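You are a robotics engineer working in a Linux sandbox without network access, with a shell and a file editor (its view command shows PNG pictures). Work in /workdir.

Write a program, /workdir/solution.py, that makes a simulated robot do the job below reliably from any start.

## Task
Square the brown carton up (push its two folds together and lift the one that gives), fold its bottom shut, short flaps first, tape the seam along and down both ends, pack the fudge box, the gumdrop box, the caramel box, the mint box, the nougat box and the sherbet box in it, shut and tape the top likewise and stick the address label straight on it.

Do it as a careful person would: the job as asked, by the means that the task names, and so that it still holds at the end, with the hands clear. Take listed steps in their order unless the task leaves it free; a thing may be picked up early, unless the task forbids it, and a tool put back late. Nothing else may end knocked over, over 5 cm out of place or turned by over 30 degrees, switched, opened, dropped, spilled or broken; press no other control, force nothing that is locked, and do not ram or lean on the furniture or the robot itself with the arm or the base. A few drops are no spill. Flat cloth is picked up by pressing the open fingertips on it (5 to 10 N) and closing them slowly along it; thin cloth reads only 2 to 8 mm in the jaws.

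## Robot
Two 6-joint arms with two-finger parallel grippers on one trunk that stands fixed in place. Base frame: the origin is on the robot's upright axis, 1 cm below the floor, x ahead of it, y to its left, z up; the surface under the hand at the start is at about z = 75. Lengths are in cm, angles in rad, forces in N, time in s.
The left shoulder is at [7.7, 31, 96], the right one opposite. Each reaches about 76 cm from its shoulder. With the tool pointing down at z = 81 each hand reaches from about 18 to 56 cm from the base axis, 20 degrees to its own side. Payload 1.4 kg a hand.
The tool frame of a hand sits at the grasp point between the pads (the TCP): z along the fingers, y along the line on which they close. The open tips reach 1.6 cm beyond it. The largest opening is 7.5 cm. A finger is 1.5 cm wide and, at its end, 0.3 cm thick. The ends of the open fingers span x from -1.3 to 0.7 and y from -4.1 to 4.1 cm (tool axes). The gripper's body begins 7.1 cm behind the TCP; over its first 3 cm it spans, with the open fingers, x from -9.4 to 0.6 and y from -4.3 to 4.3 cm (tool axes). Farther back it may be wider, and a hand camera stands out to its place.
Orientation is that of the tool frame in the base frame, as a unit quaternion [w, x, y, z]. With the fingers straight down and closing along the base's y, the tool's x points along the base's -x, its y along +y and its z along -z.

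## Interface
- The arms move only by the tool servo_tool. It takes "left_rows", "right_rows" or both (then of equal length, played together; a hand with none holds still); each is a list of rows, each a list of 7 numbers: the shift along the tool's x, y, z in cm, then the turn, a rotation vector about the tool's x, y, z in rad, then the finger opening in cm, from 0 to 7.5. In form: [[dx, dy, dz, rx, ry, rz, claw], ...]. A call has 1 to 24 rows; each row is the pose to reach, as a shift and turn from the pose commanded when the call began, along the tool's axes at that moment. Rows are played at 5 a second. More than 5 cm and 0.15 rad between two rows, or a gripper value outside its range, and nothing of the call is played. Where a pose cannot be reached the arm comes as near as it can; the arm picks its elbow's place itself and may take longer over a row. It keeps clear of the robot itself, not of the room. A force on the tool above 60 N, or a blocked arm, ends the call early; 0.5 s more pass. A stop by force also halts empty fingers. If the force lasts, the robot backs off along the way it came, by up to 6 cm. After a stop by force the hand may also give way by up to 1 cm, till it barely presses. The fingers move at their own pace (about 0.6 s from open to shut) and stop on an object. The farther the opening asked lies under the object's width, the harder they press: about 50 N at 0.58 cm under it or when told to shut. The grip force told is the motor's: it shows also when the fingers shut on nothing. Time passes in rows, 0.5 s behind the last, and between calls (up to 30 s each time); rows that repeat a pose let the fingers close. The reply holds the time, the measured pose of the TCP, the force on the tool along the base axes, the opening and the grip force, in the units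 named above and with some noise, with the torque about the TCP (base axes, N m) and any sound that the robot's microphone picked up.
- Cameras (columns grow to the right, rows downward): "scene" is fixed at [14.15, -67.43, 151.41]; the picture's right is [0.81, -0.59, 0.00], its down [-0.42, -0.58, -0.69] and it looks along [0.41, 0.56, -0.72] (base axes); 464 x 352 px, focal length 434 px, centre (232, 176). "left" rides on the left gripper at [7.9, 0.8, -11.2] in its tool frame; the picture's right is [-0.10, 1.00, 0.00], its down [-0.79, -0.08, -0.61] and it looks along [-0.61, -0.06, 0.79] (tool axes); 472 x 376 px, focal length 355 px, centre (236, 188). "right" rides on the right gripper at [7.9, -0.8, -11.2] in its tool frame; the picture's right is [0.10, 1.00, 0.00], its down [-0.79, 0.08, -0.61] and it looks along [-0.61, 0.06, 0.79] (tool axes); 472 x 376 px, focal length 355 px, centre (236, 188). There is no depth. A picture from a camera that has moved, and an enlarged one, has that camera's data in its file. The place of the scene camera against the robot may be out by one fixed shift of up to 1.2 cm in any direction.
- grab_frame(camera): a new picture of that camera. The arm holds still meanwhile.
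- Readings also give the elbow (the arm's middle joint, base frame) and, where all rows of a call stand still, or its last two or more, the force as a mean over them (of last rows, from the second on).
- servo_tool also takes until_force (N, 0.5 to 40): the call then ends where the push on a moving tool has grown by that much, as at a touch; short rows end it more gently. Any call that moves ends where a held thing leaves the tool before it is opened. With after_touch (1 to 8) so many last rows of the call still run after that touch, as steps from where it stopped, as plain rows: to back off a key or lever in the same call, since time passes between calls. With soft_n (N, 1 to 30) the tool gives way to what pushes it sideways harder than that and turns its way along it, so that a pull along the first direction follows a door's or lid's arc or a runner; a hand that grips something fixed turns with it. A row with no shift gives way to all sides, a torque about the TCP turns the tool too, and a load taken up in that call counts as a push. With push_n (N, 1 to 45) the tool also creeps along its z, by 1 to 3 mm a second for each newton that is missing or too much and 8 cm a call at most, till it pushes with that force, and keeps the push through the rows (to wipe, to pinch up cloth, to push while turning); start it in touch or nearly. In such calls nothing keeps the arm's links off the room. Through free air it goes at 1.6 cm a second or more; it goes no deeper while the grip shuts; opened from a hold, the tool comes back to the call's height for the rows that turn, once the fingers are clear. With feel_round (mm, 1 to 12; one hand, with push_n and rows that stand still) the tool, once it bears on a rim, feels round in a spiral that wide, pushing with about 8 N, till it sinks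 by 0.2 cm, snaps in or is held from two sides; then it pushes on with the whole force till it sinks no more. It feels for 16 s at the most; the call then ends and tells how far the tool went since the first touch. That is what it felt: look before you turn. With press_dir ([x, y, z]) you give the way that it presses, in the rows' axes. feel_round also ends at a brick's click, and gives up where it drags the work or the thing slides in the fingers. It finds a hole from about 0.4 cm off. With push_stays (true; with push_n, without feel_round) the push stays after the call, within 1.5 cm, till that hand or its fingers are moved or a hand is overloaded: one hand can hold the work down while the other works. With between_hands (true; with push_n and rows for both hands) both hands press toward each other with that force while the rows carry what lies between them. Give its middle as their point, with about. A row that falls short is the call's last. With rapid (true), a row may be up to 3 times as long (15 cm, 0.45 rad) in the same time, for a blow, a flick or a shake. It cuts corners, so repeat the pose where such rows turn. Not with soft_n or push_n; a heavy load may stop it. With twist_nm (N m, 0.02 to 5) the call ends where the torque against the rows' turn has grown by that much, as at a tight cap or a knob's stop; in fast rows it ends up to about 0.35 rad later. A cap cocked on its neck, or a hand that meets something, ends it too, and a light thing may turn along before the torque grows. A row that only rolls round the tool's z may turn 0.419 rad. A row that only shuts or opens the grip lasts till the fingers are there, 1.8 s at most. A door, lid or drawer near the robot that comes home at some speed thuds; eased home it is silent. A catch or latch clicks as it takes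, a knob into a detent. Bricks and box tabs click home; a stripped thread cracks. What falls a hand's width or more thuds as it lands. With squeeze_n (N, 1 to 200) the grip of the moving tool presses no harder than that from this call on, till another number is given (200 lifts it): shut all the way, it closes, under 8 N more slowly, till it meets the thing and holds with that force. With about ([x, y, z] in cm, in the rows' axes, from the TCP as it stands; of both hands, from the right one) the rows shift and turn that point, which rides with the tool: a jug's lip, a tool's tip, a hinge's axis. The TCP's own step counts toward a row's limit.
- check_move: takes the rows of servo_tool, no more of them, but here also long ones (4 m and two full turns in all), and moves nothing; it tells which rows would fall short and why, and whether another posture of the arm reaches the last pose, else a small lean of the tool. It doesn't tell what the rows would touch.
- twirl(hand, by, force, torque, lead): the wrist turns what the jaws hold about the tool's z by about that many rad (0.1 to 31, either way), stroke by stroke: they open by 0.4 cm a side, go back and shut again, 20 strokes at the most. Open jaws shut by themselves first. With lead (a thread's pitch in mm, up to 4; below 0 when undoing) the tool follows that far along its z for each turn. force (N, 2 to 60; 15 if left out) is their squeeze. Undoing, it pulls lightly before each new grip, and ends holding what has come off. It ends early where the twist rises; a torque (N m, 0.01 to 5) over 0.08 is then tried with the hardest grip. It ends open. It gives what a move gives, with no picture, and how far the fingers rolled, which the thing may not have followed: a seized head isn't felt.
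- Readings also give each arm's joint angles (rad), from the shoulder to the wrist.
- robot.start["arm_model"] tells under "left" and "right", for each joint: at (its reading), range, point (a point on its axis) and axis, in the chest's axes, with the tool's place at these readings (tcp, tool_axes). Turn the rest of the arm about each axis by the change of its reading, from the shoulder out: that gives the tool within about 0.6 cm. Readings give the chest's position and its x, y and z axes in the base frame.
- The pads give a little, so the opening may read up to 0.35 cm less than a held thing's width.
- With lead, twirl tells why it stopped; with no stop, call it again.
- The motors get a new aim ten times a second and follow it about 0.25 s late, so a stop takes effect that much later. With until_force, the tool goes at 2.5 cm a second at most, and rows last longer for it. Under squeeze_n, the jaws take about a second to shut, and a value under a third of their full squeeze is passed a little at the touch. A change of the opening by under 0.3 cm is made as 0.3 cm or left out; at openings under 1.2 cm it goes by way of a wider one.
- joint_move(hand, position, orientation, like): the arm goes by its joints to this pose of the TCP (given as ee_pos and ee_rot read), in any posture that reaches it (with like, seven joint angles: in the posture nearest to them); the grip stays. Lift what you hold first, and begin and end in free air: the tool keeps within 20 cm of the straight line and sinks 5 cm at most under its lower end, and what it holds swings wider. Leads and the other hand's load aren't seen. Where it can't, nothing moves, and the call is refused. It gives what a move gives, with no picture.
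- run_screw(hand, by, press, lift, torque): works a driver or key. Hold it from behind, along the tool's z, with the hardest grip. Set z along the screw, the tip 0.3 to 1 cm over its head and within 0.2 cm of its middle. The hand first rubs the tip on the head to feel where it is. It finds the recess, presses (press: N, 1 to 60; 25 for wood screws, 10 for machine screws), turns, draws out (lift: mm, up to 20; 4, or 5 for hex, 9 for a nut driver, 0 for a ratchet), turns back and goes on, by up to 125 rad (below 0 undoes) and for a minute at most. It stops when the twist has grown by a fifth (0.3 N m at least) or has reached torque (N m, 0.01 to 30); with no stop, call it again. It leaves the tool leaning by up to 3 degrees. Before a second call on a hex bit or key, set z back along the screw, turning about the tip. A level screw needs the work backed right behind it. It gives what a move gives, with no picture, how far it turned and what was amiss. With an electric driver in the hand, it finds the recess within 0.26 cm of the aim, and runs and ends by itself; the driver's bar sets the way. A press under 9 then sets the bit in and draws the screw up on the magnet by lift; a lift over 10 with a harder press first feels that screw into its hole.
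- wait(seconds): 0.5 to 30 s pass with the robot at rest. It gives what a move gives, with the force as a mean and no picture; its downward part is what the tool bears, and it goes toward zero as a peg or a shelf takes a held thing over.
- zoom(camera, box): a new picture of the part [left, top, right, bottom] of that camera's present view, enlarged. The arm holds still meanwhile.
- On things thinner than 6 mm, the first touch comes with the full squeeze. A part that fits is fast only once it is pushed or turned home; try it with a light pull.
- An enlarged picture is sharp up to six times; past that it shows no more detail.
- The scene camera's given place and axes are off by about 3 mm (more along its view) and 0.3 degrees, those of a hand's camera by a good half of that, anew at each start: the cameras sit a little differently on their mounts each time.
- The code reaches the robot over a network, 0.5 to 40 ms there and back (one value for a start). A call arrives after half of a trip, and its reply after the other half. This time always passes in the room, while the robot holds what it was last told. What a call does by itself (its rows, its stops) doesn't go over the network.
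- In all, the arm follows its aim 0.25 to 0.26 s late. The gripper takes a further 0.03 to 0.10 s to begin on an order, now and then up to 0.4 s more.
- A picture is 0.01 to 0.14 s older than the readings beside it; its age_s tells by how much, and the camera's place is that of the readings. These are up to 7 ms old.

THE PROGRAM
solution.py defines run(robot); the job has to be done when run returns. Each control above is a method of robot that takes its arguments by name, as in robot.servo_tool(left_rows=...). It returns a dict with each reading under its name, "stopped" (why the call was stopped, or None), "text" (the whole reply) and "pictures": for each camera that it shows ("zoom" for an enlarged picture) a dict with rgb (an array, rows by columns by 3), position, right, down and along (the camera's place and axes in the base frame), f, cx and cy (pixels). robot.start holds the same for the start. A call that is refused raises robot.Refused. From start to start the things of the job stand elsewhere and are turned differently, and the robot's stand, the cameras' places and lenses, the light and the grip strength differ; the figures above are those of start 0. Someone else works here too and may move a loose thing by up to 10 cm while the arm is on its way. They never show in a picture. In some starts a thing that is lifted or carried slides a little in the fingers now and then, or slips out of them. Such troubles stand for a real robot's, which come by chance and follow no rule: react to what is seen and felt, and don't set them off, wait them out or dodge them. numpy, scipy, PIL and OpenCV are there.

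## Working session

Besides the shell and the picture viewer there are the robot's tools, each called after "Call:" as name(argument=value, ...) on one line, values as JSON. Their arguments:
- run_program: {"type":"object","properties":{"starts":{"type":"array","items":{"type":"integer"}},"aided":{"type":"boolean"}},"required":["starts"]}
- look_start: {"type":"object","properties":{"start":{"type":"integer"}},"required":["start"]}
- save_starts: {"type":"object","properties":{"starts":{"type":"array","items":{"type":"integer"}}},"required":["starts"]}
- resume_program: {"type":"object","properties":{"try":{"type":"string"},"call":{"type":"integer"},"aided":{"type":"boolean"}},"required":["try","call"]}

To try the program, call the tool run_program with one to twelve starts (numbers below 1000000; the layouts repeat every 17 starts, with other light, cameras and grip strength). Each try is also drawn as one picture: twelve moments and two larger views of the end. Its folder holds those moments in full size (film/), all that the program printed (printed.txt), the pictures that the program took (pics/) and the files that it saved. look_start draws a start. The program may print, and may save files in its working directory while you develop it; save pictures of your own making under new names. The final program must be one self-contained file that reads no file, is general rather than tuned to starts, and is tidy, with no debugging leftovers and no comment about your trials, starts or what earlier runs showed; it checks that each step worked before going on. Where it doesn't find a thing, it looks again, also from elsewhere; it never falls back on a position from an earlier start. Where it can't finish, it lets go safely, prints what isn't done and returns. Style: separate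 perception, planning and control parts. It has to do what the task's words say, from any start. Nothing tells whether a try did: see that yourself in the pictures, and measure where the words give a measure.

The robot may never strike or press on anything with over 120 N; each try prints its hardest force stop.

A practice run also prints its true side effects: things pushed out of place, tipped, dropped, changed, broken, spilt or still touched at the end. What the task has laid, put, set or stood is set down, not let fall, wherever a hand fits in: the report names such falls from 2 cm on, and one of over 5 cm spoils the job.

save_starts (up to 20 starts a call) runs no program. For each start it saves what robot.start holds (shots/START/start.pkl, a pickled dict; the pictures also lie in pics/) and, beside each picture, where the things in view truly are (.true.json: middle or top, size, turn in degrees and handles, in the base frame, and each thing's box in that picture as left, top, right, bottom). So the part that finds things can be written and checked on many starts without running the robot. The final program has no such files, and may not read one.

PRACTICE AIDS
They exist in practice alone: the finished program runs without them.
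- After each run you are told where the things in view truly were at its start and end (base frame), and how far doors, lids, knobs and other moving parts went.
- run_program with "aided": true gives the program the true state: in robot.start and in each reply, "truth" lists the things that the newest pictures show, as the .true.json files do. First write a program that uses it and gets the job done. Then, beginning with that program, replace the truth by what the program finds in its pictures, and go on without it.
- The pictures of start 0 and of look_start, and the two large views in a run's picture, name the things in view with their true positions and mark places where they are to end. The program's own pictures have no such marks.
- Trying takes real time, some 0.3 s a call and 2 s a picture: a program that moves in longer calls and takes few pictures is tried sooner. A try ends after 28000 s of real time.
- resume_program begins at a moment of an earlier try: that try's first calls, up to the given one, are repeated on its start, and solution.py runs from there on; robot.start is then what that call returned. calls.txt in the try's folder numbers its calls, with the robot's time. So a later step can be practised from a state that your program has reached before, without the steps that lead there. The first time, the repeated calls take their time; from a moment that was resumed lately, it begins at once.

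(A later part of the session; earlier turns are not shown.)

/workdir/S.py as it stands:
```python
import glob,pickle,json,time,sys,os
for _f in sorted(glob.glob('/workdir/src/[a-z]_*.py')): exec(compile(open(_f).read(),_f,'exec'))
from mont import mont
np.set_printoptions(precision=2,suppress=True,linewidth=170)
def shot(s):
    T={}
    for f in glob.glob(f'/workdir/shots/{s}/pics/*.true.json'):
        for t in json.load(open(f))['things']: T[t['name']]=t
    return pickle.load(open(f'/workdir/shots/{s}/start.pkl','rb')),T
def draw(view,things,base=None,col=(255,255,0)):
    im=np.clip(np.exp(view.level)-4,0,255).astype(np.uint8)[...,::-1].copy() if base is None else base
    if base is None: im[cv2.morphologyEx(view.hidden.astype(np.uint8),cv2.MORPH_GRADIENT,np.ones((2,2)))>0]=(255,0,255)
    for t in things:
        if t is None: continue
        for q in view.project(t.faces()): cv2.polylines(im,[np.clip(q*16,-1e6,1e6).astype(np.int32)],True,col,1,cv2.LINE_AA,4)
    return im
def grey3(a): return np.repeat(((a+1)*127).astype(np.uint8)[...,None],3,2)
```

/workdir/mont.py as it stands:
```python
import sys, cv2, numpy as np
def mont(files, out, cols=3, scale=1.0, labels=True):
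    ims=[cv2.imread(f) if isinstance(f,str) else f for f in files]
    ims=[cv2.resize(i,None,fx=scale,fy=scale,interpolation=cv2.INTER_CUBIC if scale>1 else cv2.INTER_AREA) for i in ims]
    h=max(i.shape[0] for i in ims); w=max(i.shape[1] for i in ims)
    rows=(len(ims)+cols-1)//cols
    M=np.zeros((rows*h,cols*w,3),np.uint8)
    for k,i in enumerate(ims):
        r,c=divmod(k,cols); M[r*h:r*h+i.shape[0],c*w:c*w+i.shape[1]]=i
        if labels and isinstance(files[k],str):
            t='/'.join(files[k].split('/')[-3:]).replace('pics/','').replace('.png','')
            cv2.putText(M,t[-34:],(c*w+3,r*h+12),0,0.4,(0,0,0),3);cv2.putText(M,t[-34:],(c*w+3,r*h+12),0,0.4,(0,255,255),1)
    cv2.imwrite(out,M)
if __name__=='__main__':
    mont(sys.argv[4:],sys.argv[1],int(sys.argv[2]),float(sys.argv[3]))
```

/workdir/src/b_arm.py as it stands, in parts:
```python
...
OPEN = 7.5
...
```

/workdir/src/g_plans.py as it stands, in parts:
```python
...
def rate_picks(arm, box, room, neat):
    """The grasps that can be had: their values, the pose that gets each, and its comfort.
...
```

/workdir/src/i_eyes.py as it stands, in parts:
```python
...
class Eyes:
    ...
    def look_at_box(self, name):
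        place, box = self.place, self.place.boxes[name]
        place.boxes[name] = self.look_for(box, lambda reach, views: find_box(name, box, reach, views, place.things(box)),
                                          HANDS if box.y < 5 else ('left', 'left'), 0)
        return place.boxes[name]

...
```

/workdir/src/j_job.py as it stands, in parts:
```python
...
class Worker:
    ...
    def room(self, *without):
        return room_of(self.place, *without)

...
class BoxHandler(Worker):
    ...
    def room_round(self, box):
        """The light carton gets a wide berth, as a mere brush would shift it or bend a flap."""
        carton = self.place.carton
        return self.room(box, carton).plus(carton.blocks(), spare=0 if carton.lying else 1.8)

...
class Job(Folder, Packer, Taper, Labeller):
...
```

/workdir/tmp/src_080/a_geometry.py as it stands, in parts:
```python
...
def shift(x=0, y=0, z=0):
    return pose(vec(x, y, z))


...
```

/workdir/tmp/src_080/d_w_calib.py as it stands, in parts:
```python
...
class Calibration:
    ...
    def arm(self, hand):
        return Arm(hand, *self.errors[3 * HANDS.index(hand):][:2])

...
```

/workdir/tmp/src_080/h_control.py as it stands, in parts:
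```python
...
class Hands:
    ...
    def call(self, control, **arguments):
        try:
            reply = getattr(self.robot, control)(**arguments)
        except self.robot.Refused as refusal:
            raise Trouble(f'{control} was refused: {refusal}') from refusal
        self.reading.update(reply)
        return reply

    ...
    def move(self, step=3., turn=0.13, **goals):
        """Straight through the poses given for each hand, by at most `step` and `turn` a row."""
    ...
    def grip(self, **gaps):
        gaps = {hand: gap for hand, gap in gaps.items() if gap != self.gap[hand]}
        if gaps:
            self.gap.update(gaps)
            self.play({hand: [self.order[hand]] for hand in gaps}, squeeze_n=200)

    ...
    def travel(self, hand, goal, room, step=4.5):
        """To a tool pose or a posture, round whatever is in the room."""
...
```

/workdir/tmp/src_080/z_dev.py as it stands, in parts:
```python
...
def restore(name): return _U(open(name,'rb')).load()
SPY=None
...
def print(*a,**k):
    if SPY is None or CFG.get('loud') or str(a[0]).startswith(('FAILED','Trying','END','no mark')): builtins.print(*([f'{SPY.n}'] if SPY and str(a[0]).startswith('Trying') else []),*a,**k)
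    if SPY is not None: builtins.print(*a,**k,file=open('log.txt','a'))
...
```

```bash
cd /workdir && sed -n '/^#5/,$p' runs/081_start1/log.txt | cut -c1-150 | head -48; for s in 2 3 4 5 6 9 10 12; do echo $s; sed -n '/^#5/,/^#6/p' runs/081_start$s/log.txt | grep "see(" | sed 's/.*|//' | tr '\n' ';' | sed 's/lb9. //g; s/ rb9.//g; s/ t0//g'; echo; done
```

```text
#5 fold the short @295 5s
   298 . take_flap:6 | l tip -7.8 9.3 26.3 lag 0.1 -0.2 -0.7 F -0 1 1 g4.6
   301 . crease:4 | l tip -6.9 1.2 23.1 lag -1.2 0.7 -4.9 F -3 0 9 g0.3
   303 . crease:6 | l tip -7.5 2.8 22.8 lag -0.2 0.1 -0.4 F -0 0 -0 g0.3
   305 . unpinch:3 | l tip -7.7 0.6 23.2 lag 0.0 -0.5 0.9 F -0 1 -2 g4.5
  310 see(43.3,-16.6,-38) c89 R97 F31 L97 | T(43.2,-16.4,-38) t0 c88 bb31 lb94 rb91
   314 . press_flap:8 | l tip -6.4 1.7 19.0 lag -4.5 1.4 -7.0 F -0 -1 11 g0.0
   315    = T(42.0,-18.2,-33) t0 c88 bb90 lb94 rb91
   317 . press_flap:10 | l tip -5.7 1.4 25.6 lag -0.1 -0.3 1.0 F -0 -0 -1 g0.0
   318    = T(42.2,-18.8,-34) t0 c88 bb53 lb94 rb91
  323 see(42.4,-19.0,-34) c88 R97 F54 L97 | T(42.2,-18.8,-34) t0 c88 bb53 lb94 rb91
   327 . take_flap:6 | l tip -8.3 -8.5 26.4 lag -0.0 -0.3 -0.8 F 1 1 2 g4.5
   330 . crease:4 | l tip -7.4 -1.8 24.1 lag -1.8 -0.6 -5.6 F -2 1 8 g0.3
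   332 . crease:6 | l tip -8.1 -3.3 23.7 lag -0.2 -0.1 -0.5 F 1 0 -0 g0.3
   334 . unpinch:3 | l tip -8.4 -1.1 24.3 lag 0.1 0.1 1.0 F -1 -0 -1 g4.5
  339 see(45.0,-14.7,-51) c87 N30 R97 F54 L97 | T(44.9,-14.5,-51) t0 c88 bb53 fb30 lb94 rb91
   343 . press_flap:8 | l tip -8.4 -2.0 12.2 lag -0.3 -0.1 -1.1 F 0 -0 1 g0.0
   344    = T(50.8,-10.9,-61) t0 c88 bb52 fb30 lb94 rb91
   346 . press_flap:10 | l tip -3.6 -1.1 25.4 lag 0.0 0.1 1.1 F -4 0 -2 g0.0
   347    = T(50.9,-10.9,-61) t0 c88 bb52 fb30 lb94 rb91
  352 see(50.5,-11.1,-61) c89 N35 R97 F54 L97 | T(50.9,-10.9,-61) t0 c88 bb52 fb30 lb94 rb91
   355 . press_flap:8 | l tip -5.4 -3.4 10.6 lag -0.4 -0.2 -1.2 F 3 0 0 g0.0
   356    = T(56.9,-7.8,-68) t0 c88 bb52 fb30 lb94 rb91
   358 . press_flap:10 | l tip -0.2 -1.1 25.4 lag 0.1 0.1 1.2 F -0 -0 -2 g0.0
   359    = T(56.9,-7.8,-68) t0 c88 bb52 fb30 lb94 rb91
  364 see(55.9,-8.2,-67) c90 N44 R97 F54 L97 | T(56.9,-7.8,-68) t0 c88 bb52 fb30 lb94 rb91
   367 . press_flap:8 | l tip -5.0 -4.3 10.7 lag -0.6 -0.3 -1.5 F 1 1 1 g0.0
   368    = T(62.6,-5.5,-74) t0 c88 fb30 ft-2 lb94 rb91
   370 . press_flap:10 | l tip 0.0 -1.2 26.0 lag -0.1 0.2 0.6 F -2 -1 -1 g0.0
   371    = T(62.7,-5.5,-75) t0 c88 bb52 fb30 lb94 rb91
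  381 see(62.7,-5.4,-73) c89 N32 R92 F53 L93 | T(62.7,-5.5,-75) t0 c88 bb52 fb30 lb94 rb91
FAILED fold the long bottom flaps 381 Trouble('it did not work in several tries') until:2048 < shape:2053 < fold_long_flap:2600 < fold_long_bottom_fla
   382 end T(62.7,-5.5,-75) t0 c88 bb52 fb30 lb94 rb91
2
 T(40.8,-5.5,-39) c88 bb37 fb-19; T(40.5,-6.1,-39) c88 bb53 fb-19; T(40.9,-4.8,-50) c89 bb53 fb29; T(41.6,-4.2,-52) c91 bb53 fb53;
3
 T(41.7,-6.9,-38) c88 bb38 fb-8 rb89; T(41.6,-7.3,-40) c88 bb53 fb-8 rb89; T(41.4,-7.5,-41) t1 c88 bb52 fb28 rb89; T(41.5,-7.7,-40) c89 bb52 fb53 rb89;
4
 T(41.3,-7.4,-33) c88 bb36 fb-4; T(40.8,-8.4,-33) c88 bb53 fb-4; T(42.0,-6.4,-45) c88 bb53 fb30; T(44.5,-4.2,-47) c91 bb53 fb53;
5
 T(41.4,-7.3,-35) c88 bb36 fb-5; T(40.8,-8.0,-35) c88 bb53 fb-5; T(41.8,-6.3,-49) c89 bb53 fb28; T(42.6,-5.7,-51) c90 bb53 fb53;
6
 T(41.2,-7.8,-32) c88 bb36; T(40.7,-8.8,-32) c88 bb53; T(42.5,-5.8,-45) c88 bb53 fb30; T(47.4,-2.7,-48) c90 bb53 fb30; T(48.4,-2.0,-48) c89 bb53 fb53;
9
 T(44.7,-10.1,-35) c88 bb38; T(44.5,-10.4,-34) c88 bb53; T(44.4,-8.6,-48) c90 bb53 fb29; T(48.4,-4.7,-63) c90 bb53 fb29; T(54.1,-1.4,-65) c88 bb52 fb29; T(59.8,1.1,-68) c88 bb52 fb29;
10
 T(42.7,-13.2,-36) c88 bb36 fb-6; T(42.4,-13.9,-36) c88 bb53 fb-6 ft2; T(43.1,-12.2,-54) c89 bb53 fb30; T(43.9,-11.8,-55) c90 bb53 fb53;
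12
 T(41.5,-8.1,-33) c88 bb37; T(40.8,-9.3,-33) c88 bb53; T(42.9,-5.8,-46) c88 bb53 fb29; T(48.5,-0.5,-52) c88 bb53 fb30; T(48.2,-0.6,-51) c90 bb53 fb53;
```

```bash
cd /workdir && export PYTHONPATH=$PYTHONPATH:. OMP_NUM_THREADS=1 OPENBLAS_NUM_THREADS=1; cat > tmp/d2.py <<'E'
from S import *
import glob,sys
for run in sorted(glob.glob('runs/081*')+glob.glob('runs/077*')):
    o=[]
    for f in sorted(glob.glob(run+'/look*.pkl')):
        L=restore(f)
        if L['name']=='look_at_box' and L['r'] is not None:
            t=L['truth'].get(L['a'][0]+' box')
            if t: o.append(L['a'][0][0]+'%d'%(100*(L['r'].size[1]-t['size'][0])))
    print(run[5:],*o)
E
python tmp/d2.py; cat > tmp/x.py <<'E'
_steps=Job.steps
def _exp(s):
    hands=s.hands; name='fudge'; box=s.eyes.look_at_box(name)
    _,picks,comfort=rate_picks(hands.arm['left'],box,s.room_round(box),True); pick=picks[comfort.argmax()]
    hands.grip(left=OPEN); hands.travel('left',shift(z=5)@pick,s.room()); hands.move(left=shift(z=-.4)@pick,step=1.2)
    print('END width',box.size[1],SPY.truth['fudge box']['size'])
    def go(gaps,**k):
        t=hands.reading['clock']; r=hands.call('servo_tool',left_rows=[[0,0,0,0,0,0,float(g)] for g in gaps],**k)
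        return f"{gaps[-1]:.2f}>{r['clock']-t:.1f}:{r['left_finger_gap']}/{r['left_finger_force']}"+('CRACK' if 'crack' in r['text'] else '')
    for sq in (200,7):
        go([7.5],squeeze_n=200)
        print('END',sq,go([5.4],squeeze_n=sq),*[go([g+.5,g],squeeze_n=sq) for g in np.arange(5.3,4.99,-.04)],'|',*[go([5.55,5.05],squeeze_n=sq) for g in range(14)])
    print('END fast',*[go([7.5,5.05],squeeze_n=200) for g in range(10)])
    for g in np.arange(5.0,4.6,-.04):
        o=go([5.55,g],squeeze_n=200); print('END',o)
        if 'CRACK' in o: break
Job.steps=lambda s:_steps(s)[:2]+[('exp',lambda:_exp(s))]
summary=lambda:None
E
./build tmp/x.py
```

```text
077_start0 f-19 m-4 c-8 n-6 n-11 n-2 n-4 n-176 n-3
077_start10 g15 f-11 m-2 c-3 c0 c2 c4 n0 n-5 n-11 n-8 n-7 n-9
077_start11 f-5 g-1 n4 m-6 s0 c-4
077_start12 n0 n2 f0 g8 s4 m7 m1 m4 m2 m1 m0
077_start14 m-4 f-10 n2 n0 s0 s0 s-1 s0 s5 s2
077_start15 s-17
077_start16 f-15 m-5 c-12 s-2 s5
077_start2 f4 g7 m-3 c5
077_start6 g4 f-2 f-5 c0 n-5 m-4 m0
077_start7 f5 c-6 n-2 m-3
077_start8 g0 f-1 s-4 c-8 m-6 n-4
077_start9
081_start0 f-12 m-1 c-4 n1 n0 n0 n0 n-1 n-3
081_start1 m-8 n-6 n-3 n-5 n-16 s1 s-1
081_start10 g13 f-8 m2 c2 c-5 c2 n27 f0 n-6
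081_start12 n-3 f-4 g6 s6 m11 m9 m0 c3
081_start14 m-4 f-9 n1 n-1 s0 s-7 s0 s2 s1 s-9 s-1 s-4 s3 s-9 s-1 s-10
081_start16 f-16 m-4 c-10 s4 s2 s9 s5 s-4 s2 s1 s3 s1 s-1 s2 s9
081_start2 f3 f-195 f3 g8 m-5 c2
081_start3 g0 f-7 f-23 g-6 c-9 m3 n1 n0 n-15 s-3
081_start4 f-8 g-8 s-5 n-10 c3 c-18 c-16 c-16 c-2 c-10
081_start5 f-9 m0 n-4 s1 f-9 g5 c8 m5 n-2 s0
081_start6 g4 g0 f-5 f-166 c0 f-168 n-8 m-5
081_start9 g6 f-14 c-6 n-1 m-3 m-6
```

Call:
resume_program(try="081_start12", call=84, aided=true)

```text
start 12: the program ran to its end; ended at 256 s after 77 calls; force stops 0; side effects: parcel fudge broken; parcel fudge is still touched; picture: runs/083_start12/film.png
truly, at the start (base frame, cm): brown carton middle [34.1, -14.7, 74.4], turned -96.0 degrees; fudge box middle [34.0, 10.4, 75.9], turned 105.0 degrees; brown carton inside top [29.7, -14.2, 83.1], turned -96.0 degrees; gumdrop box middle [49.0, 21.6, 75.6], turned -122.0 degrees; caramel box middle [59.3, -8.4, 75.8], turned -159.0 degrees; mint box middle [60.1, 9.9, 75.3], turned -52.0 degrees; nougat box middle [27.5, 20.9, 75.6], turned 156.0 degrees; sherbet box middle [51.2, 4.9, 75.7], turned 179.0 degrees; address label middle [48.0, -51.9, 81.7], turned -96.0 degrees; brown carton left wall middle [34.5, -11.2, 75.1], turned to 2.0 degrees (shut 90.0, open 0.0); brown carton back wall middle [32.2, -31.5, 75.4], turned to 178.0 degrees (shut 90.0, open 0.0); brown carton front top flap middle [43.5, -15.7, 74.4], turned to 0.0 degrees (shut 90.0, open 0.0); brown carton front bottom flap middle [24.8, -13.6, 74.4], turned to 0.0 degrees (shut 90.0, open 0.0); brown carton left top flap middle [43.5, -12.2, 75.1], turned to 0.0 degrees (shut 90.0, open 0.0); brown carton left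 bottom flap middle [25.6, -10.2, 75.1], turned to 0.0 degrees (shut 90.0, open 0.0); brown carton back top flap middle [41.5, -32.6, 75.4], turned to 0.0 degrees (shut 90.0, open 0.0)
truly, at the end (base frame, cm): brown carton middle [34.1, -14.7, 74.4], turned -96.0 degrees; fudge box middle [34.0, 10.2, 75.9], turned 105.0 degrees; brown carton inside top [29.7, -14.2, 83.1], turned -96.0 degrees; gumdrop box middle [49.0, 21.6, 75.6], turned -122.0 degrees; caramel box middle [59.3, -8.4, 75.8], turned -159.0 degrees; mint box middle [60.1, 9.9, 75.3], turned -52.0 degrees; nougat box middle [27.5, 20.9, 75.6], turned 156.0 degrees; sherbet box middle [51.2, 4.9, 75.7], turned 179.0 degrees; address label middle [48.0, -51.9, 81.7], turned -96.0 degrees; red tape gun middle [26.3, -66.9, 77.1], turned 11.0 degrees; brown carton left wall middle [34.5, -11.2, 75.1], turned to 2.0 degrees (shut 90.0, open 0.0); brown carton left bottom flap middle [25.6, -10.2, 75.1], turned to 0.0 degrees (shut 90.0, open 0.0); brown carton left top flap middle [43.5, -12.2, 75.1], turned to 0.0 degrees (shut 90.0, open 0.0); brown carton front bottom flap middle [24.8, -13.6, 74.4], turned to 0.0 degrees (shut 90.0, open 0.0); brown carton front top flap middle [43.5, -15.7, 74.4], turned to 0.0 degrees (shut 90.0, open 0.0); label feeder middle [50.6, -52.2, 78.0], turned -96.0 degrees
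truly, parts that move: brown carton left wall turns from 90 (shut) to 0 (open) degrees: 2 at the start, 2 to 2 on the way, 2 at the end; brown carton back wall turns from 90 (shut) to 0 (open) degrees: 178 at the start, 178 to 178 on the way, 178 at the end; brown carton front top flap turns from 90 (shut) to 0 (open) degrees: 0 at the start, 0 to 0 on the way, 0 at the end; brown carton front bottom flap turns from 90 (shut) to 0 (open) degrees: 0 at the start, 0 to 0 on the way, 0 at the end; brown carton left top flap turns from 90 (shut) to 0 (open) degrees: 0 at the start, 0 to 0 on the way, 0 at the end; brown carton left bottom flap turns from 90 (shut) to 0 (open) degrees: 0 at the start, 0 to 0 on the way, 0 at the end; brown carton back top flap turns from 90 (shut) to 0 (open) degrees: 0 at the start, 0 to 0 on the way, 0 at the end; brown carton back bottom flap turns from 90 (shut) to 0 (open) degrees: 0 at the start, 0 to 0 on the way, 0 at the end
END width 5.225078433133215 [5.2, 8.0, 3.4]
END 200 5.40>0.9:5.4/0.1 5.30>1.1:5.29/0.1 5.26>1.3:5.29/0.6 5.22>1.4:5.18/0.7 5.18>0.9:5.18/1.1 5.14>1.3:5.03/6.9 5.10>1.6:5.03/7.6 5.06>1.3:5.11/4.1 5.02>0.9:5.11/4.4 | 5.05>1.5:5.03/8.3 5.05>1.4:5.11/4.0 5.05>0.9:5.11/4.2 5.05>1.3:5.03/8.2 5.05>0.9:5.11/3.8 5.05>1.3:5.11/5.0 5.05>1.5:5.03/8.2 5.05>1.2:5.11/4.2 5.05>0.9:5.11/4.5 5.05>1.5:5.03/8.8 5.05>1.3:5.11/4.4 5.05>1.2:5.11/4.0 5.05>1.2:5.03/8.5 5.05>1.3:5.11/4.0
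END 7 5.40>1.7:5.4/0.0 5.30>1.0:5.22/0.2 5.26>1.3:5.25/0.2 5.22>0.9:5.14/2.3 5.18>1.3:5.14/2.5 5.14>1.4:5.11/3.4 5.10>0.9:5.11/4.0 5.06>0.9:5.11/4.5 5.02>1.5:5.03/7.1 | 5.05>1.4:5.07/6.1 5.05>0.9:5.07/5.9 5.05>1.2:5.07/6.4 5.05>0.9:5.07/6.0 5.05>1.5:5.03/7.7 5.05>1.2:5.03/6.3 5.05>1.1:5.07/5.4 5.05>1.1:5.11/4.4 5.05>1.3:5.11/4.6 5.05>1.2:5.11/3.9 5.05>1.1:5.07/4.4 5.05>0.9:5.11/4.7 5.05>2.0:5.11/0.1CRACK 5.05>1.4:5.0/0.0
END fast 5.05>1.3:5.11/0.1 5.05>1.3:5.11/0.0 5.05>1.3:5.11/0.0 5.05>1.4:5.11/0.1 5.05>1.3:5.11/0.0 5.05>1.3:5.11/0.0 5.05>1.3:5.11/0.1 5.05>1.4:5.11/0.0 5.05>1.3:5.11/0.1 5.05>1.7:5.11/0.0
END 5.00>1.3:5.0/0.1
END 4.96>1.2:5.0/0.2
END 4.92>0.9:4.88/0.1
END 4.88>1.3:4.88/0.1
END 4.84>1.3:4.88/0.1
END 4.80>1.4:4.77/0.1
END 4.76>1.3:4.77/0.0
END 4.72>1.5:4.66/0.0
END 4.68>1.3:4.66/0.0
END 4.64>1.4:4.66/0.0
END 4.60>1.5:4.59/0.1
```

```bash
cd /workdir
sed -n '/^#6/,$p' runs/081_start4/log.txt | grep -v "take_gun\|lay_gun" | cut -c1-170 | head -46; for s in 2 3 4 5 6 10 12; do echo $s; sed -n '/^#6/,/^#7/p' runs/081_start$s/log.txt | grep "gun centre\|tape \[" | sed 's/gun centre.*T(/(/; s/ t0 c.*//' | tr -s ' ' | tr '\n' ';'; echo; done
```

```text
#6 fold the long  @428 5s
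   444 start gun centre [0.2 0.4 0.9] handle [6.1 0.6 0.9] roller [18.4 -0.2 -6.5]  T(44.5,-4.2,-47) t0 c91 bb53 fb53 lb94 rb91
   447 . hold_down:5 | l tip -7.6 0.3 25.8 lag 0.1 -0.3 -0.5 F 1 1 1 g7.5
   448 . hold_down:8 | l tip -7.5 -0.3 18.7 lag -5.1 -0.5 -5.6 F 1 1 14 g7.4
      449 [15.6 -5.7 98. ] [15.7 -0.2 -6.2]
      450 [14.6 -5.7 98. ] [14.8 -0.2 -6.2]
      451 [13.6 -5.7 98.  -5.5] [12.9 -0.  -6.1]
      452 [13.6 -0.5 98.  -5.5 -1. ] [12.8  0.  -1.2]
      453 [13.6  1.2 98.  -2.5 -1. ] [12.   0.1  1.2]
      454 [13.6  1.6 98.  -3.  -1. ] [ 9.9 -0.5  1.6]
      455 [ 9.9  1.2 98.  -0.7  9. ] [ 8.8 -0.4  1. ]
      456 [ 6.   1.2 98.  -1.   9. ] [6.  0.3 1. ]
      457 [ 2.   1.2 98.  -1.   9. ] [2.1 0.2 1. ]
   458 . lift_off:2 | l tip -7.3 -0.0 19.0 lag -0.2 0.0 -0.2 F -1 -0 2 g7.5
   459 . draw_back:4 | l tip -7.9 -0.0 22.1 lag 0.2 0.0 0.9 F -2 0 -2 g7.5
   460 half gun centre [-0.3  0.5  0.8] handle [5.7 0.5 1. ] roller [2.1 0.2 1. ]  T(44.4,-4.3,-47) t0 c91 bb90 fb90 lb94 rb92
   463 . hold_down:5 | l tip -8.0 6.8 22.7 lag 0.0 0.0 -0.4 F 2 2 1 g0.0
   464 . hold_down:8 | l tip -8.4 7.0 18.4 lag -3.0 1.6 -7.7 F 0 1 19 g0.0
      465 [-1.4  1.2 85.  -1.   9. ] [-2.3  0.1  1. ]
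      466 [-4.9  1.2 72.  -1.   9. ] [-5.4  0.2  0.8]
      467 [-8.3  1.2 59.  -1.   9. ] [-8.7 -0.1  0.7]
      468 [-11.7   1.2  46.   -1.    9. ] [-12.1  -0.    0.6]
   [469] the left forearm leant on something, up to 7 N
      469 [-14.1   1.2  46. ] [-11.4  -1.3   1.4]
   [470] the left forearm leant on something, up to 7 N
      470 [-14.1  -2.3  46. ] [-11.7   0.2   0.8]
   [471] the left forearm leant on something, up to 5 N
      471 [-13.6  -2.3  46.    5.5   0.5] [-7.7 -2.   0.8]
      472 [-13.6  -5.3  47.    5.5   1. ] [-6.9 -1.5  0.6]
      473 [-13.6  -6.3  55.    5.5   0.5] [-4.9 -1.   0.6]
   [474] the left forearm leant on something, up to 10 N
      474 [-16.6  -6.3  55. ] [-12.1   2.8   0.7]
   [475] the left forearm leant on something, up to 8 N
      475 [-17.6   7.   70. ] [-17.5   1.1   6.8]
   476 . lift_off:2 | l tip -8.2 6.7 19.0 lag 0.2 0.1 -0.2 F -0 -0 0 g0.0
   477 . draw_back:4 | l tip -8.8 7.3 22.0 lag -0.1 0.1 0.9 F -1 -2 -1 g0.0
   478 end gun centre [0.  0.5 0.3] handle [6.1 0.3 0.8] roller [-17.5   1.1   6.8]  T(44.4,-4.3,-47) t0 c91 bb90 fb90 lb94 rb92
   [480] heard: snap
  489 see(44.4,-4.4,-46) c92 N90 R97 F90 L98 | T(44.4,-4.3,-47) t0 c91 bb90 fb90 lb94 rb92
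   tape [12. 12. 13. 57. 56. 56. 57. 54. 53. 55. 56. -0. -0.  1.]
   510 start gun centre [0.7 0.4 0.5] handle [6.6 0.4 0.8] roller [18.5 -0.1 -6.3]  T(44.4,-4.3,-47) t0 c91 bb90 fb90 lb94 rb92
   513 . hold_down:5 | l tip -6.0 0.0 25.8 lag -0.0 -0.1 -0.5 F 1 0 2 g7.5
   514 . hold_down:8 | l tip -7.2 -0.1 18.6 lag -4.0 -0.5 -5.8 F -2 1 16 g7.5
      515 [15.6 -5.7 98. ] [15.8 -0.3 -6.3]
      516 [14.6 -5.7 98. ] [14.8 -0.  -6.2]
      517 [13.6 -5.7 98.  -5.5] [12.9 -0.1 -6.1]
2
 408 start (41.6,-4.2,-52); 424 half (41.5,-4.3,-52); 442 end (41.5,-4.3,-52); tape [28. 27. 28. 62. 61. 63. 63. 64. 63. 65. 65. 22. 22. 25.];
3
 315 start (41.4,-7.7,-40); 330 half (41.5,-7.7,-40); 348 end (41.4,-7.8,-40); tape [nan nan nan 68. -1. -2. -1. -1. -2. -1. -0. 0. -0. 2.]; 380 start (41.4,-7.8,-40); 396 half (41.4,-7.8,-40); 414 end (41.4,-7.8,-40); tape [ nan nan nan 68. 66. -2. -3. 59. 53. 50. 50. 109. 108. 108.]; 446 start (41.4,-7.8,-40); 462 half (41.4,-7.8,-40); 480 end (41.4,-7.9,-40); tape [ nan nan nan 69. 66. 59. 60. 58. 52. 52. 53. 108. 109. 107.];
4
 444 start (44.5,-4.2,-47); 460 half (44.4,-4.3,-47); 478 end (44.4,-4.3,-47); tape [12. 12. 13. 57. 56. 56. 57. 54. 53. 55. 56. -0. -0. 1.]; 510 start (44.4,-4.3,-47); 527 half (44.4,-4.3,-47); 545 end (44.4,-4.4,-47); tape [12. 13. 13. 58. 57. 56. 56. 55. 54. 55. 56. 1. 1. 1.]; 577 start (44.4,-4.4,-47); 593 half (44.4,-4.4,-47); 611 end (44.5,-4.4,-47); tape [13. 14. 14. 57. 57. 57. 56. 56. 55. 54. 56. 2. 1. -1.];
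5
 388 start (42.6,-5.7,-51); 404 half (42.5,-5.8,-51); 422 end (42.4,-5.9,-51); tape [nan nan nan 65. 54. 35. 35. 36. 61. 62. 60. -0. 1. 1.]; 456 start (42.4,-5.8,-51); 472 half (42.5,-5.8,-50); 490 end (42.4,-5.9,-50); tape [nan nan nan 68. 57. 34. 35. 36. 63. 61. 63. 53. 48. 47.];
6
 464 start (48.4,-2.0,-48); 480 half (47.9,-2.1,-47); tape [19. 20. 31. 42. 42. 40. 38. -0. -0. -0. -1. 0. 1. 1.]; 520 start (47.9,-2.1,-47); 535 half (48.3,-2.3,-47); tape [19. 21. 30. 43. 42. 40. 39. -1. -1. -1. -1. 1. 0. 0.]; 575 start (48.2,-2.3,-47); 590 half (48.3,-2.3,-47); tape [nan nan nan 61. 50. 41. 39. -0. -1. -1. -0. 0. 1. -0.];
10
 431 start (43.9,-11.8,-55); 448 half (43.6,-11.8,-55); 466 end (43.6,-11.8,-55); tape [31. 31. 1. 6. 55. 54. 54. 53. 52. 48. 46. -1. -0. -0.]; 500 start (43.6,-11.8,-55); 515 half (43.6,-11.8,-55); 533 end (43.8,-11.7,-55); tape [30. 29. 31. 55. 54. 54. 54. 52. 51. 49. 45. -0. -1. -1.]; 567 start (43.8,-11.6,-55); 582 half (43.7,-11.7,-55); 600 end (43.6,-11.8,-55); tape [30. 29. 30. 56. 55. 54. 54. 52. 51. 48. 45. -1. -0. -0.];
12
 424 start (48.2,-0.6,-51); 440 half (48.1,-0.7,-51); tape [20. 22. 25. 48. 48. 47. 48. -1. -1. -1. -1. 0. -0. -0.]; 480 start (48.1,-0.7,-51); 496 half (48.2,-0.6,-51); tape [22. 23. 23. 49. 48. 47. 48. -1. -1. -0. -0. 0. -0. 0.]; 536 start (48.1,-0.7,-51); 551 half (48.2,-0.6,-51); tape [22. 22. 24. 49. 48. 48. 48. -1. -1. -1. -1. 1. -0. 0.];
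```

```bash
cd /workdir && sed -n '/^#6/,/^#7/p' runs/081_start3/log.txt | grep -v "take_gun\|lay_gun\|lift_off\|draw_back\|hold_down" | cut -c1-110 | sed 's/T(.*//' | head -62 | tr -s ' '; sed -n '/^#18/,/^#19/p' runs/081_start3/log.txt | grep -v "take_gun\|lay_gun\|lift_off\|draw_back\|hold_down" | cut -c1-110 | sed 's/T(.*//' | tr -s ' '; ./show tape_depths
```

```text
#6 fold the long @299 5s
 315 start gun centre [ 0. -0.1 -1. ] handle [ 6. -0.2 -0.5] roller [18.4 -0.2 -4.7] 
 320 [15.6 -5.7 98. ] [15.5 -0.4 -6.4]
 321 [14.6 -5.7 98. ] [14.5 -0.2 -6.3]
 322 [13.6 -5.7 98. -5.5] [13.2 -0.1 -6.2]
 323 [13.6 -0.5 98. -5.5 -1. ] [13.3 -0. -1.1]
 324 [13.6 1.2 98. -2.5 -1. ] [11.9 0.2 1.4]
 325 [11.6 1.2 98. -0.7 9. ] [10.3 -0.2 1. ]
 326 [ 6.8 1.2 98. -1. 9. ] [6.9 0.3 1.1]
 327 [ 2. 1.2 98. -1. 9. ] [2.2 0.1 1.1]
 330 half gun centre [-0.2 -0.2 -1. ] handle [ 5.9 -0.3 -0.5] roller [2.2 0.1 1.1] 
 [335] heard: snap
 335 [-1.4 1.2 85. -1. 9. ] [-1.9 0.2 1.1]
 336 [-4.9 1.2 72. -1. 9. ] [-5.5 -0. 1. ]
 337 [-8.3 1.2 59. -1. 9. ] [-8.7 -0.2 1. ]
 338 [-11.8 1.2 46. -1. 9. ] [-11.7 -0.2 0.9]
 339 [-14.1 1.2 46. ] [-13.8 0.1 1.1]
 340 [-14.1 -2.1 46. ] [-14. 0.2 -1.4]
 341 [-13.6 -2.1 46. 5.5 0.5] [-13.4 -0.1 -1.7]
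 342 [-13.6 -5.1 47. 5.5 1. ] [-13.4 -0.3 -4.6]
 343 [-13.6 -6.1 55. 5.5 0.5] [-13.6 0.4 -5.6]
 344 [-16.6 -6.1 55. ] [-16.4 0.1 -6.2]
 345 [-17.6 7. 70. ] [-17.5 0.2 6.6]
 348 end gun centre [ 0. -0.1 -0.9] handle [ 6.1 -0.2 -0.4] roller [-17.5 0.1 6.7] 
 359 see(41.3,-7.9,-41) c89 N90 R92 F90 L96 | 
 tape [nan nan nan 68. -1. -2. -1. -1. -2. -1. -0. 0. -0. 2.]
 380 start gun centre [ 0.3 -0.1 -0.7] handle [ 6.3 -0.2 -0.3] roller [18.3 0. -4.8] 
 385 [15.6 -5.7 98. ] [15.5 -0.2 -6.2]
 386 [14.6 -5.7 98. ] [14.5 -0.2 -6.3]
 387 [13.6 -5.7 98. -5.5] [13.2 -0. -6.2]
 388 [13.6 -0.5 98. -5.5 -1. ] [13.2 0.2 -1.1]
 389 [13.6 1.2 98. -2.5 -1. ] [12.8 0.1 1.1]
 390 [13.6 1.6 98. -3. -1. ] [10. -0.5 1.7]
 391 [10. 1.2 98. -0.7 9. ] [ 8.9 -0.3 1.4]
 392 [ 6. 1.2 98. -1. 9. ] [6.2 0.5 1.4]
 393 [ 2. 1.2 98. -1. 9. ] [2.3 0.5 1.4]
 396 half gun centre [ 0.2 -0.1 -0.7] handle [ 6.2 -0.3 -0.2] roller [2.2 0.5 1.4] 
 401 [-1.4 1.2 85. -1. 9. ] [-1.9 0.3 1.4]
 402 [-4.9 1.2 72. -1. 9. ] [-5.4 0.3 1.4]
 403 [-8.3 1.2 59. -1. 9. ] [-9.2 -0.1 1.3]
 404 [-11.8 1.2 46. -1. 9. ] [-12.1 -0.3 1.1]
 405 [-14.1 1.2 46. ] [-13.9 -0.2 1.1]
 406 [-14.1 -1.8 46. ] [-14.3 0.1 -1.3]
 407 [-13.6 -1.8 46. 5.5 0.5] [-13.7 -0. -1.5]
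 408 [-13.6 -4.8 47. 5.5 1. ] [-13.7 -0.3 -4.5]
 [409] heard: snap
 409 [-13.6 -5.8 55. 5.5 0.5] [-13.9 0.3 -5.3]
 410 [-16.6 -5.8 55. ] [-16.4 -0.2 -6. ]
 411 [-17.6 7. 70. ] [-17.7 0.1 6.9]
 414 end gun centre [ 0.4 -0.1 -0.6] handle [ 6.3 -0.2 -0.2] roller [-17.6 -0. 6.9] 
 425 see(41.4,-7.9,-41) c89 N90 R92 F90 L96 | 
 tape [ nan nan nan 68. 66. -2. -3. 59. 53. 50. 50. 109. 108. 108.]
 446 start gun centre [ 0.3 -0.2 -0.4] handle [ 6.3 -0.2 -0.6] roller [18.2 -0.1 -4.9] 
 451 [15.6 -5.7 98. ] [15.7 -0.2 -6.3]
 452 [14.6 -5.7 98. ] [14.5 -0.2 -6.3]
 453 [13.6 -5.7 98. -5.5] [13.2 0. -6.1]
 454 [13.6 -0.5 98. -5.5 -1. ] [13.2 0.2 -1.1]
 455 [13.6 1.2 98. -2.5 -1. ] [12.3 0.1 1.5]
 456 [13.6 1.6 98. -3. -1. ] [ 9.5 -0.4 1.6]
 457 [ 9.5 1.2 98. -0.7 9. ] [ 8.4 -0.1 1.3]
 458 [ 5.8 1.2 98. -1. 9. ] [6.3 0.7 1.3]
 459 [ 2. 1.2 98. -1. 9. ] [2.4 0.5 1.3]
#18 fold the long @795 5s
 811 start gun centre [ 0.1 -0.1 -0.4] handle [ 6. -0.2 -0.3] roller [17.9 -0.3 -5.2] 
 816 [15.6 -5.7 98. ] [15.3 -0.5 -6.9]
 817 [14.6 -5.7 98. ] [14.5 -0.1 -6.7]
 818 [13.6 -5.7 98. -5.5] [13.2 -0.1 -6.6]
 819 [13.6 -0.5 98. -5.5 -1. ] [13.2 0.1 -1.7]
 820 [13.6 1.2 98. -2.5 -1. ] [13.1 0.4 0.4]
 821 [13.6 1.6 98. -3. -1. ] [ 9.9 -0. 1.4]
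 822 [ 9.9 1.2 98. -0.7 9. ] [ 8.6 -0.7 1. ]
 823 [ 5.9 1.2 98. -1. 9. ] [5.8 0.4 1. ]
 824 [ 2. 1.2 98. -1. 9. ] [2.1 0.3 1. ]
 827 half gun centre [-0.3 -0. -0.4] handle [ 5.7 -0. -0.2] roller [2. 0.3 1. ] 
 832 [-1.4 1.2 85. -1. 9. ] [-2.2 -0. 1. ]
 833 [-4.9 1.2 72. -1. 9. ] [-5.6 0.1 0.9]
 834 [-8.3 1.2 59. -1. 9. ] [-9.1 -0.2 0.9]
 835 [-11.8 1.2 46. -1. 9. ] [-12.1 -0.2 0.8]
 836 [-14.1 1.2 46. ] [-14.1 0.1 1.4]
 837 [-14.1 -2.1 46. ] [-14.2 0.4 -1.5]
 838 [-13.6 -2.1 46. 5.5 0.5] [-13.2 -0.2 -1.6]
 839 [-13.6 -5.1 47. 5.5 1. ] [-13.2 -0.4 -4.6]
 [840] heard: snap, rip, snap
 840 [-13.6 -6.1 55. 5.5 0.5] [-13.4 0.2 -5.7]
 841 [-16.6 -6.1 55. ] [-16.4 0.2 -5.9]
 842 [-17.6 7. 70. ] [-17.7 0.2 5.9]
 845 end gun centre [ 0. -0.2 -0.3] handle [ 6. -0.4 -0.1] roller [-17.7 0.1 5.9] 
 856 see(42.9,5.4,-28) c90 N90 R94 F90 L90 | 
 tape [ nan nan 18. 10. 61. 58. 59. 61. 64. 67. 70. 101. 75. 63.]
#19 tape the top @861 4s
# e_find.py
def tape_depths(carton, views):
    """How much deeper the brown is on the seam's line than beside it: up the right end, along the top, down the left.

    Glare can wash it out, so the clearest view counts. It is NaN where no view shows it.
    """
    downs = np.array([3.5, 2.5, 1.5])
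    points = np.vstack([vec(carton.end, 0, carton.top - downs), vec(np.linspace(10.5, -10.5, 8), 0, carton.top),
                        vec(-carton.end, 0, carton.top - downs[::-1])])
    normals = np.repeat([X, UP, -X], (3, 8, 3), 0) @ carton.frame[:3, :3].T
    points = apply(carton.frame, points[:, None] + vec(0, [-1, -0.6, 0.6, 1, -6, -5, 5, 6], 0))
    depths = np.full(len(points), np.nan)
    for view in views:
        pixels = view.project(points)
        depth = view.sample(view.tint, pixels) @ unit(view.brown)
        shown = (view.shows(pixels) & ~view.sample(view.hidden, pixels) & (depth > 0.15)).all(1)
        shown &= (unit(place_of(view.frame) - points[:, 0]) * normals).sum(1) > 0.4
        depths = np.fmax(depths, np.where(shown, depth[:, :4].mean(1) - depth[:, 4:].mean(1), np.nan))
    return depths
```

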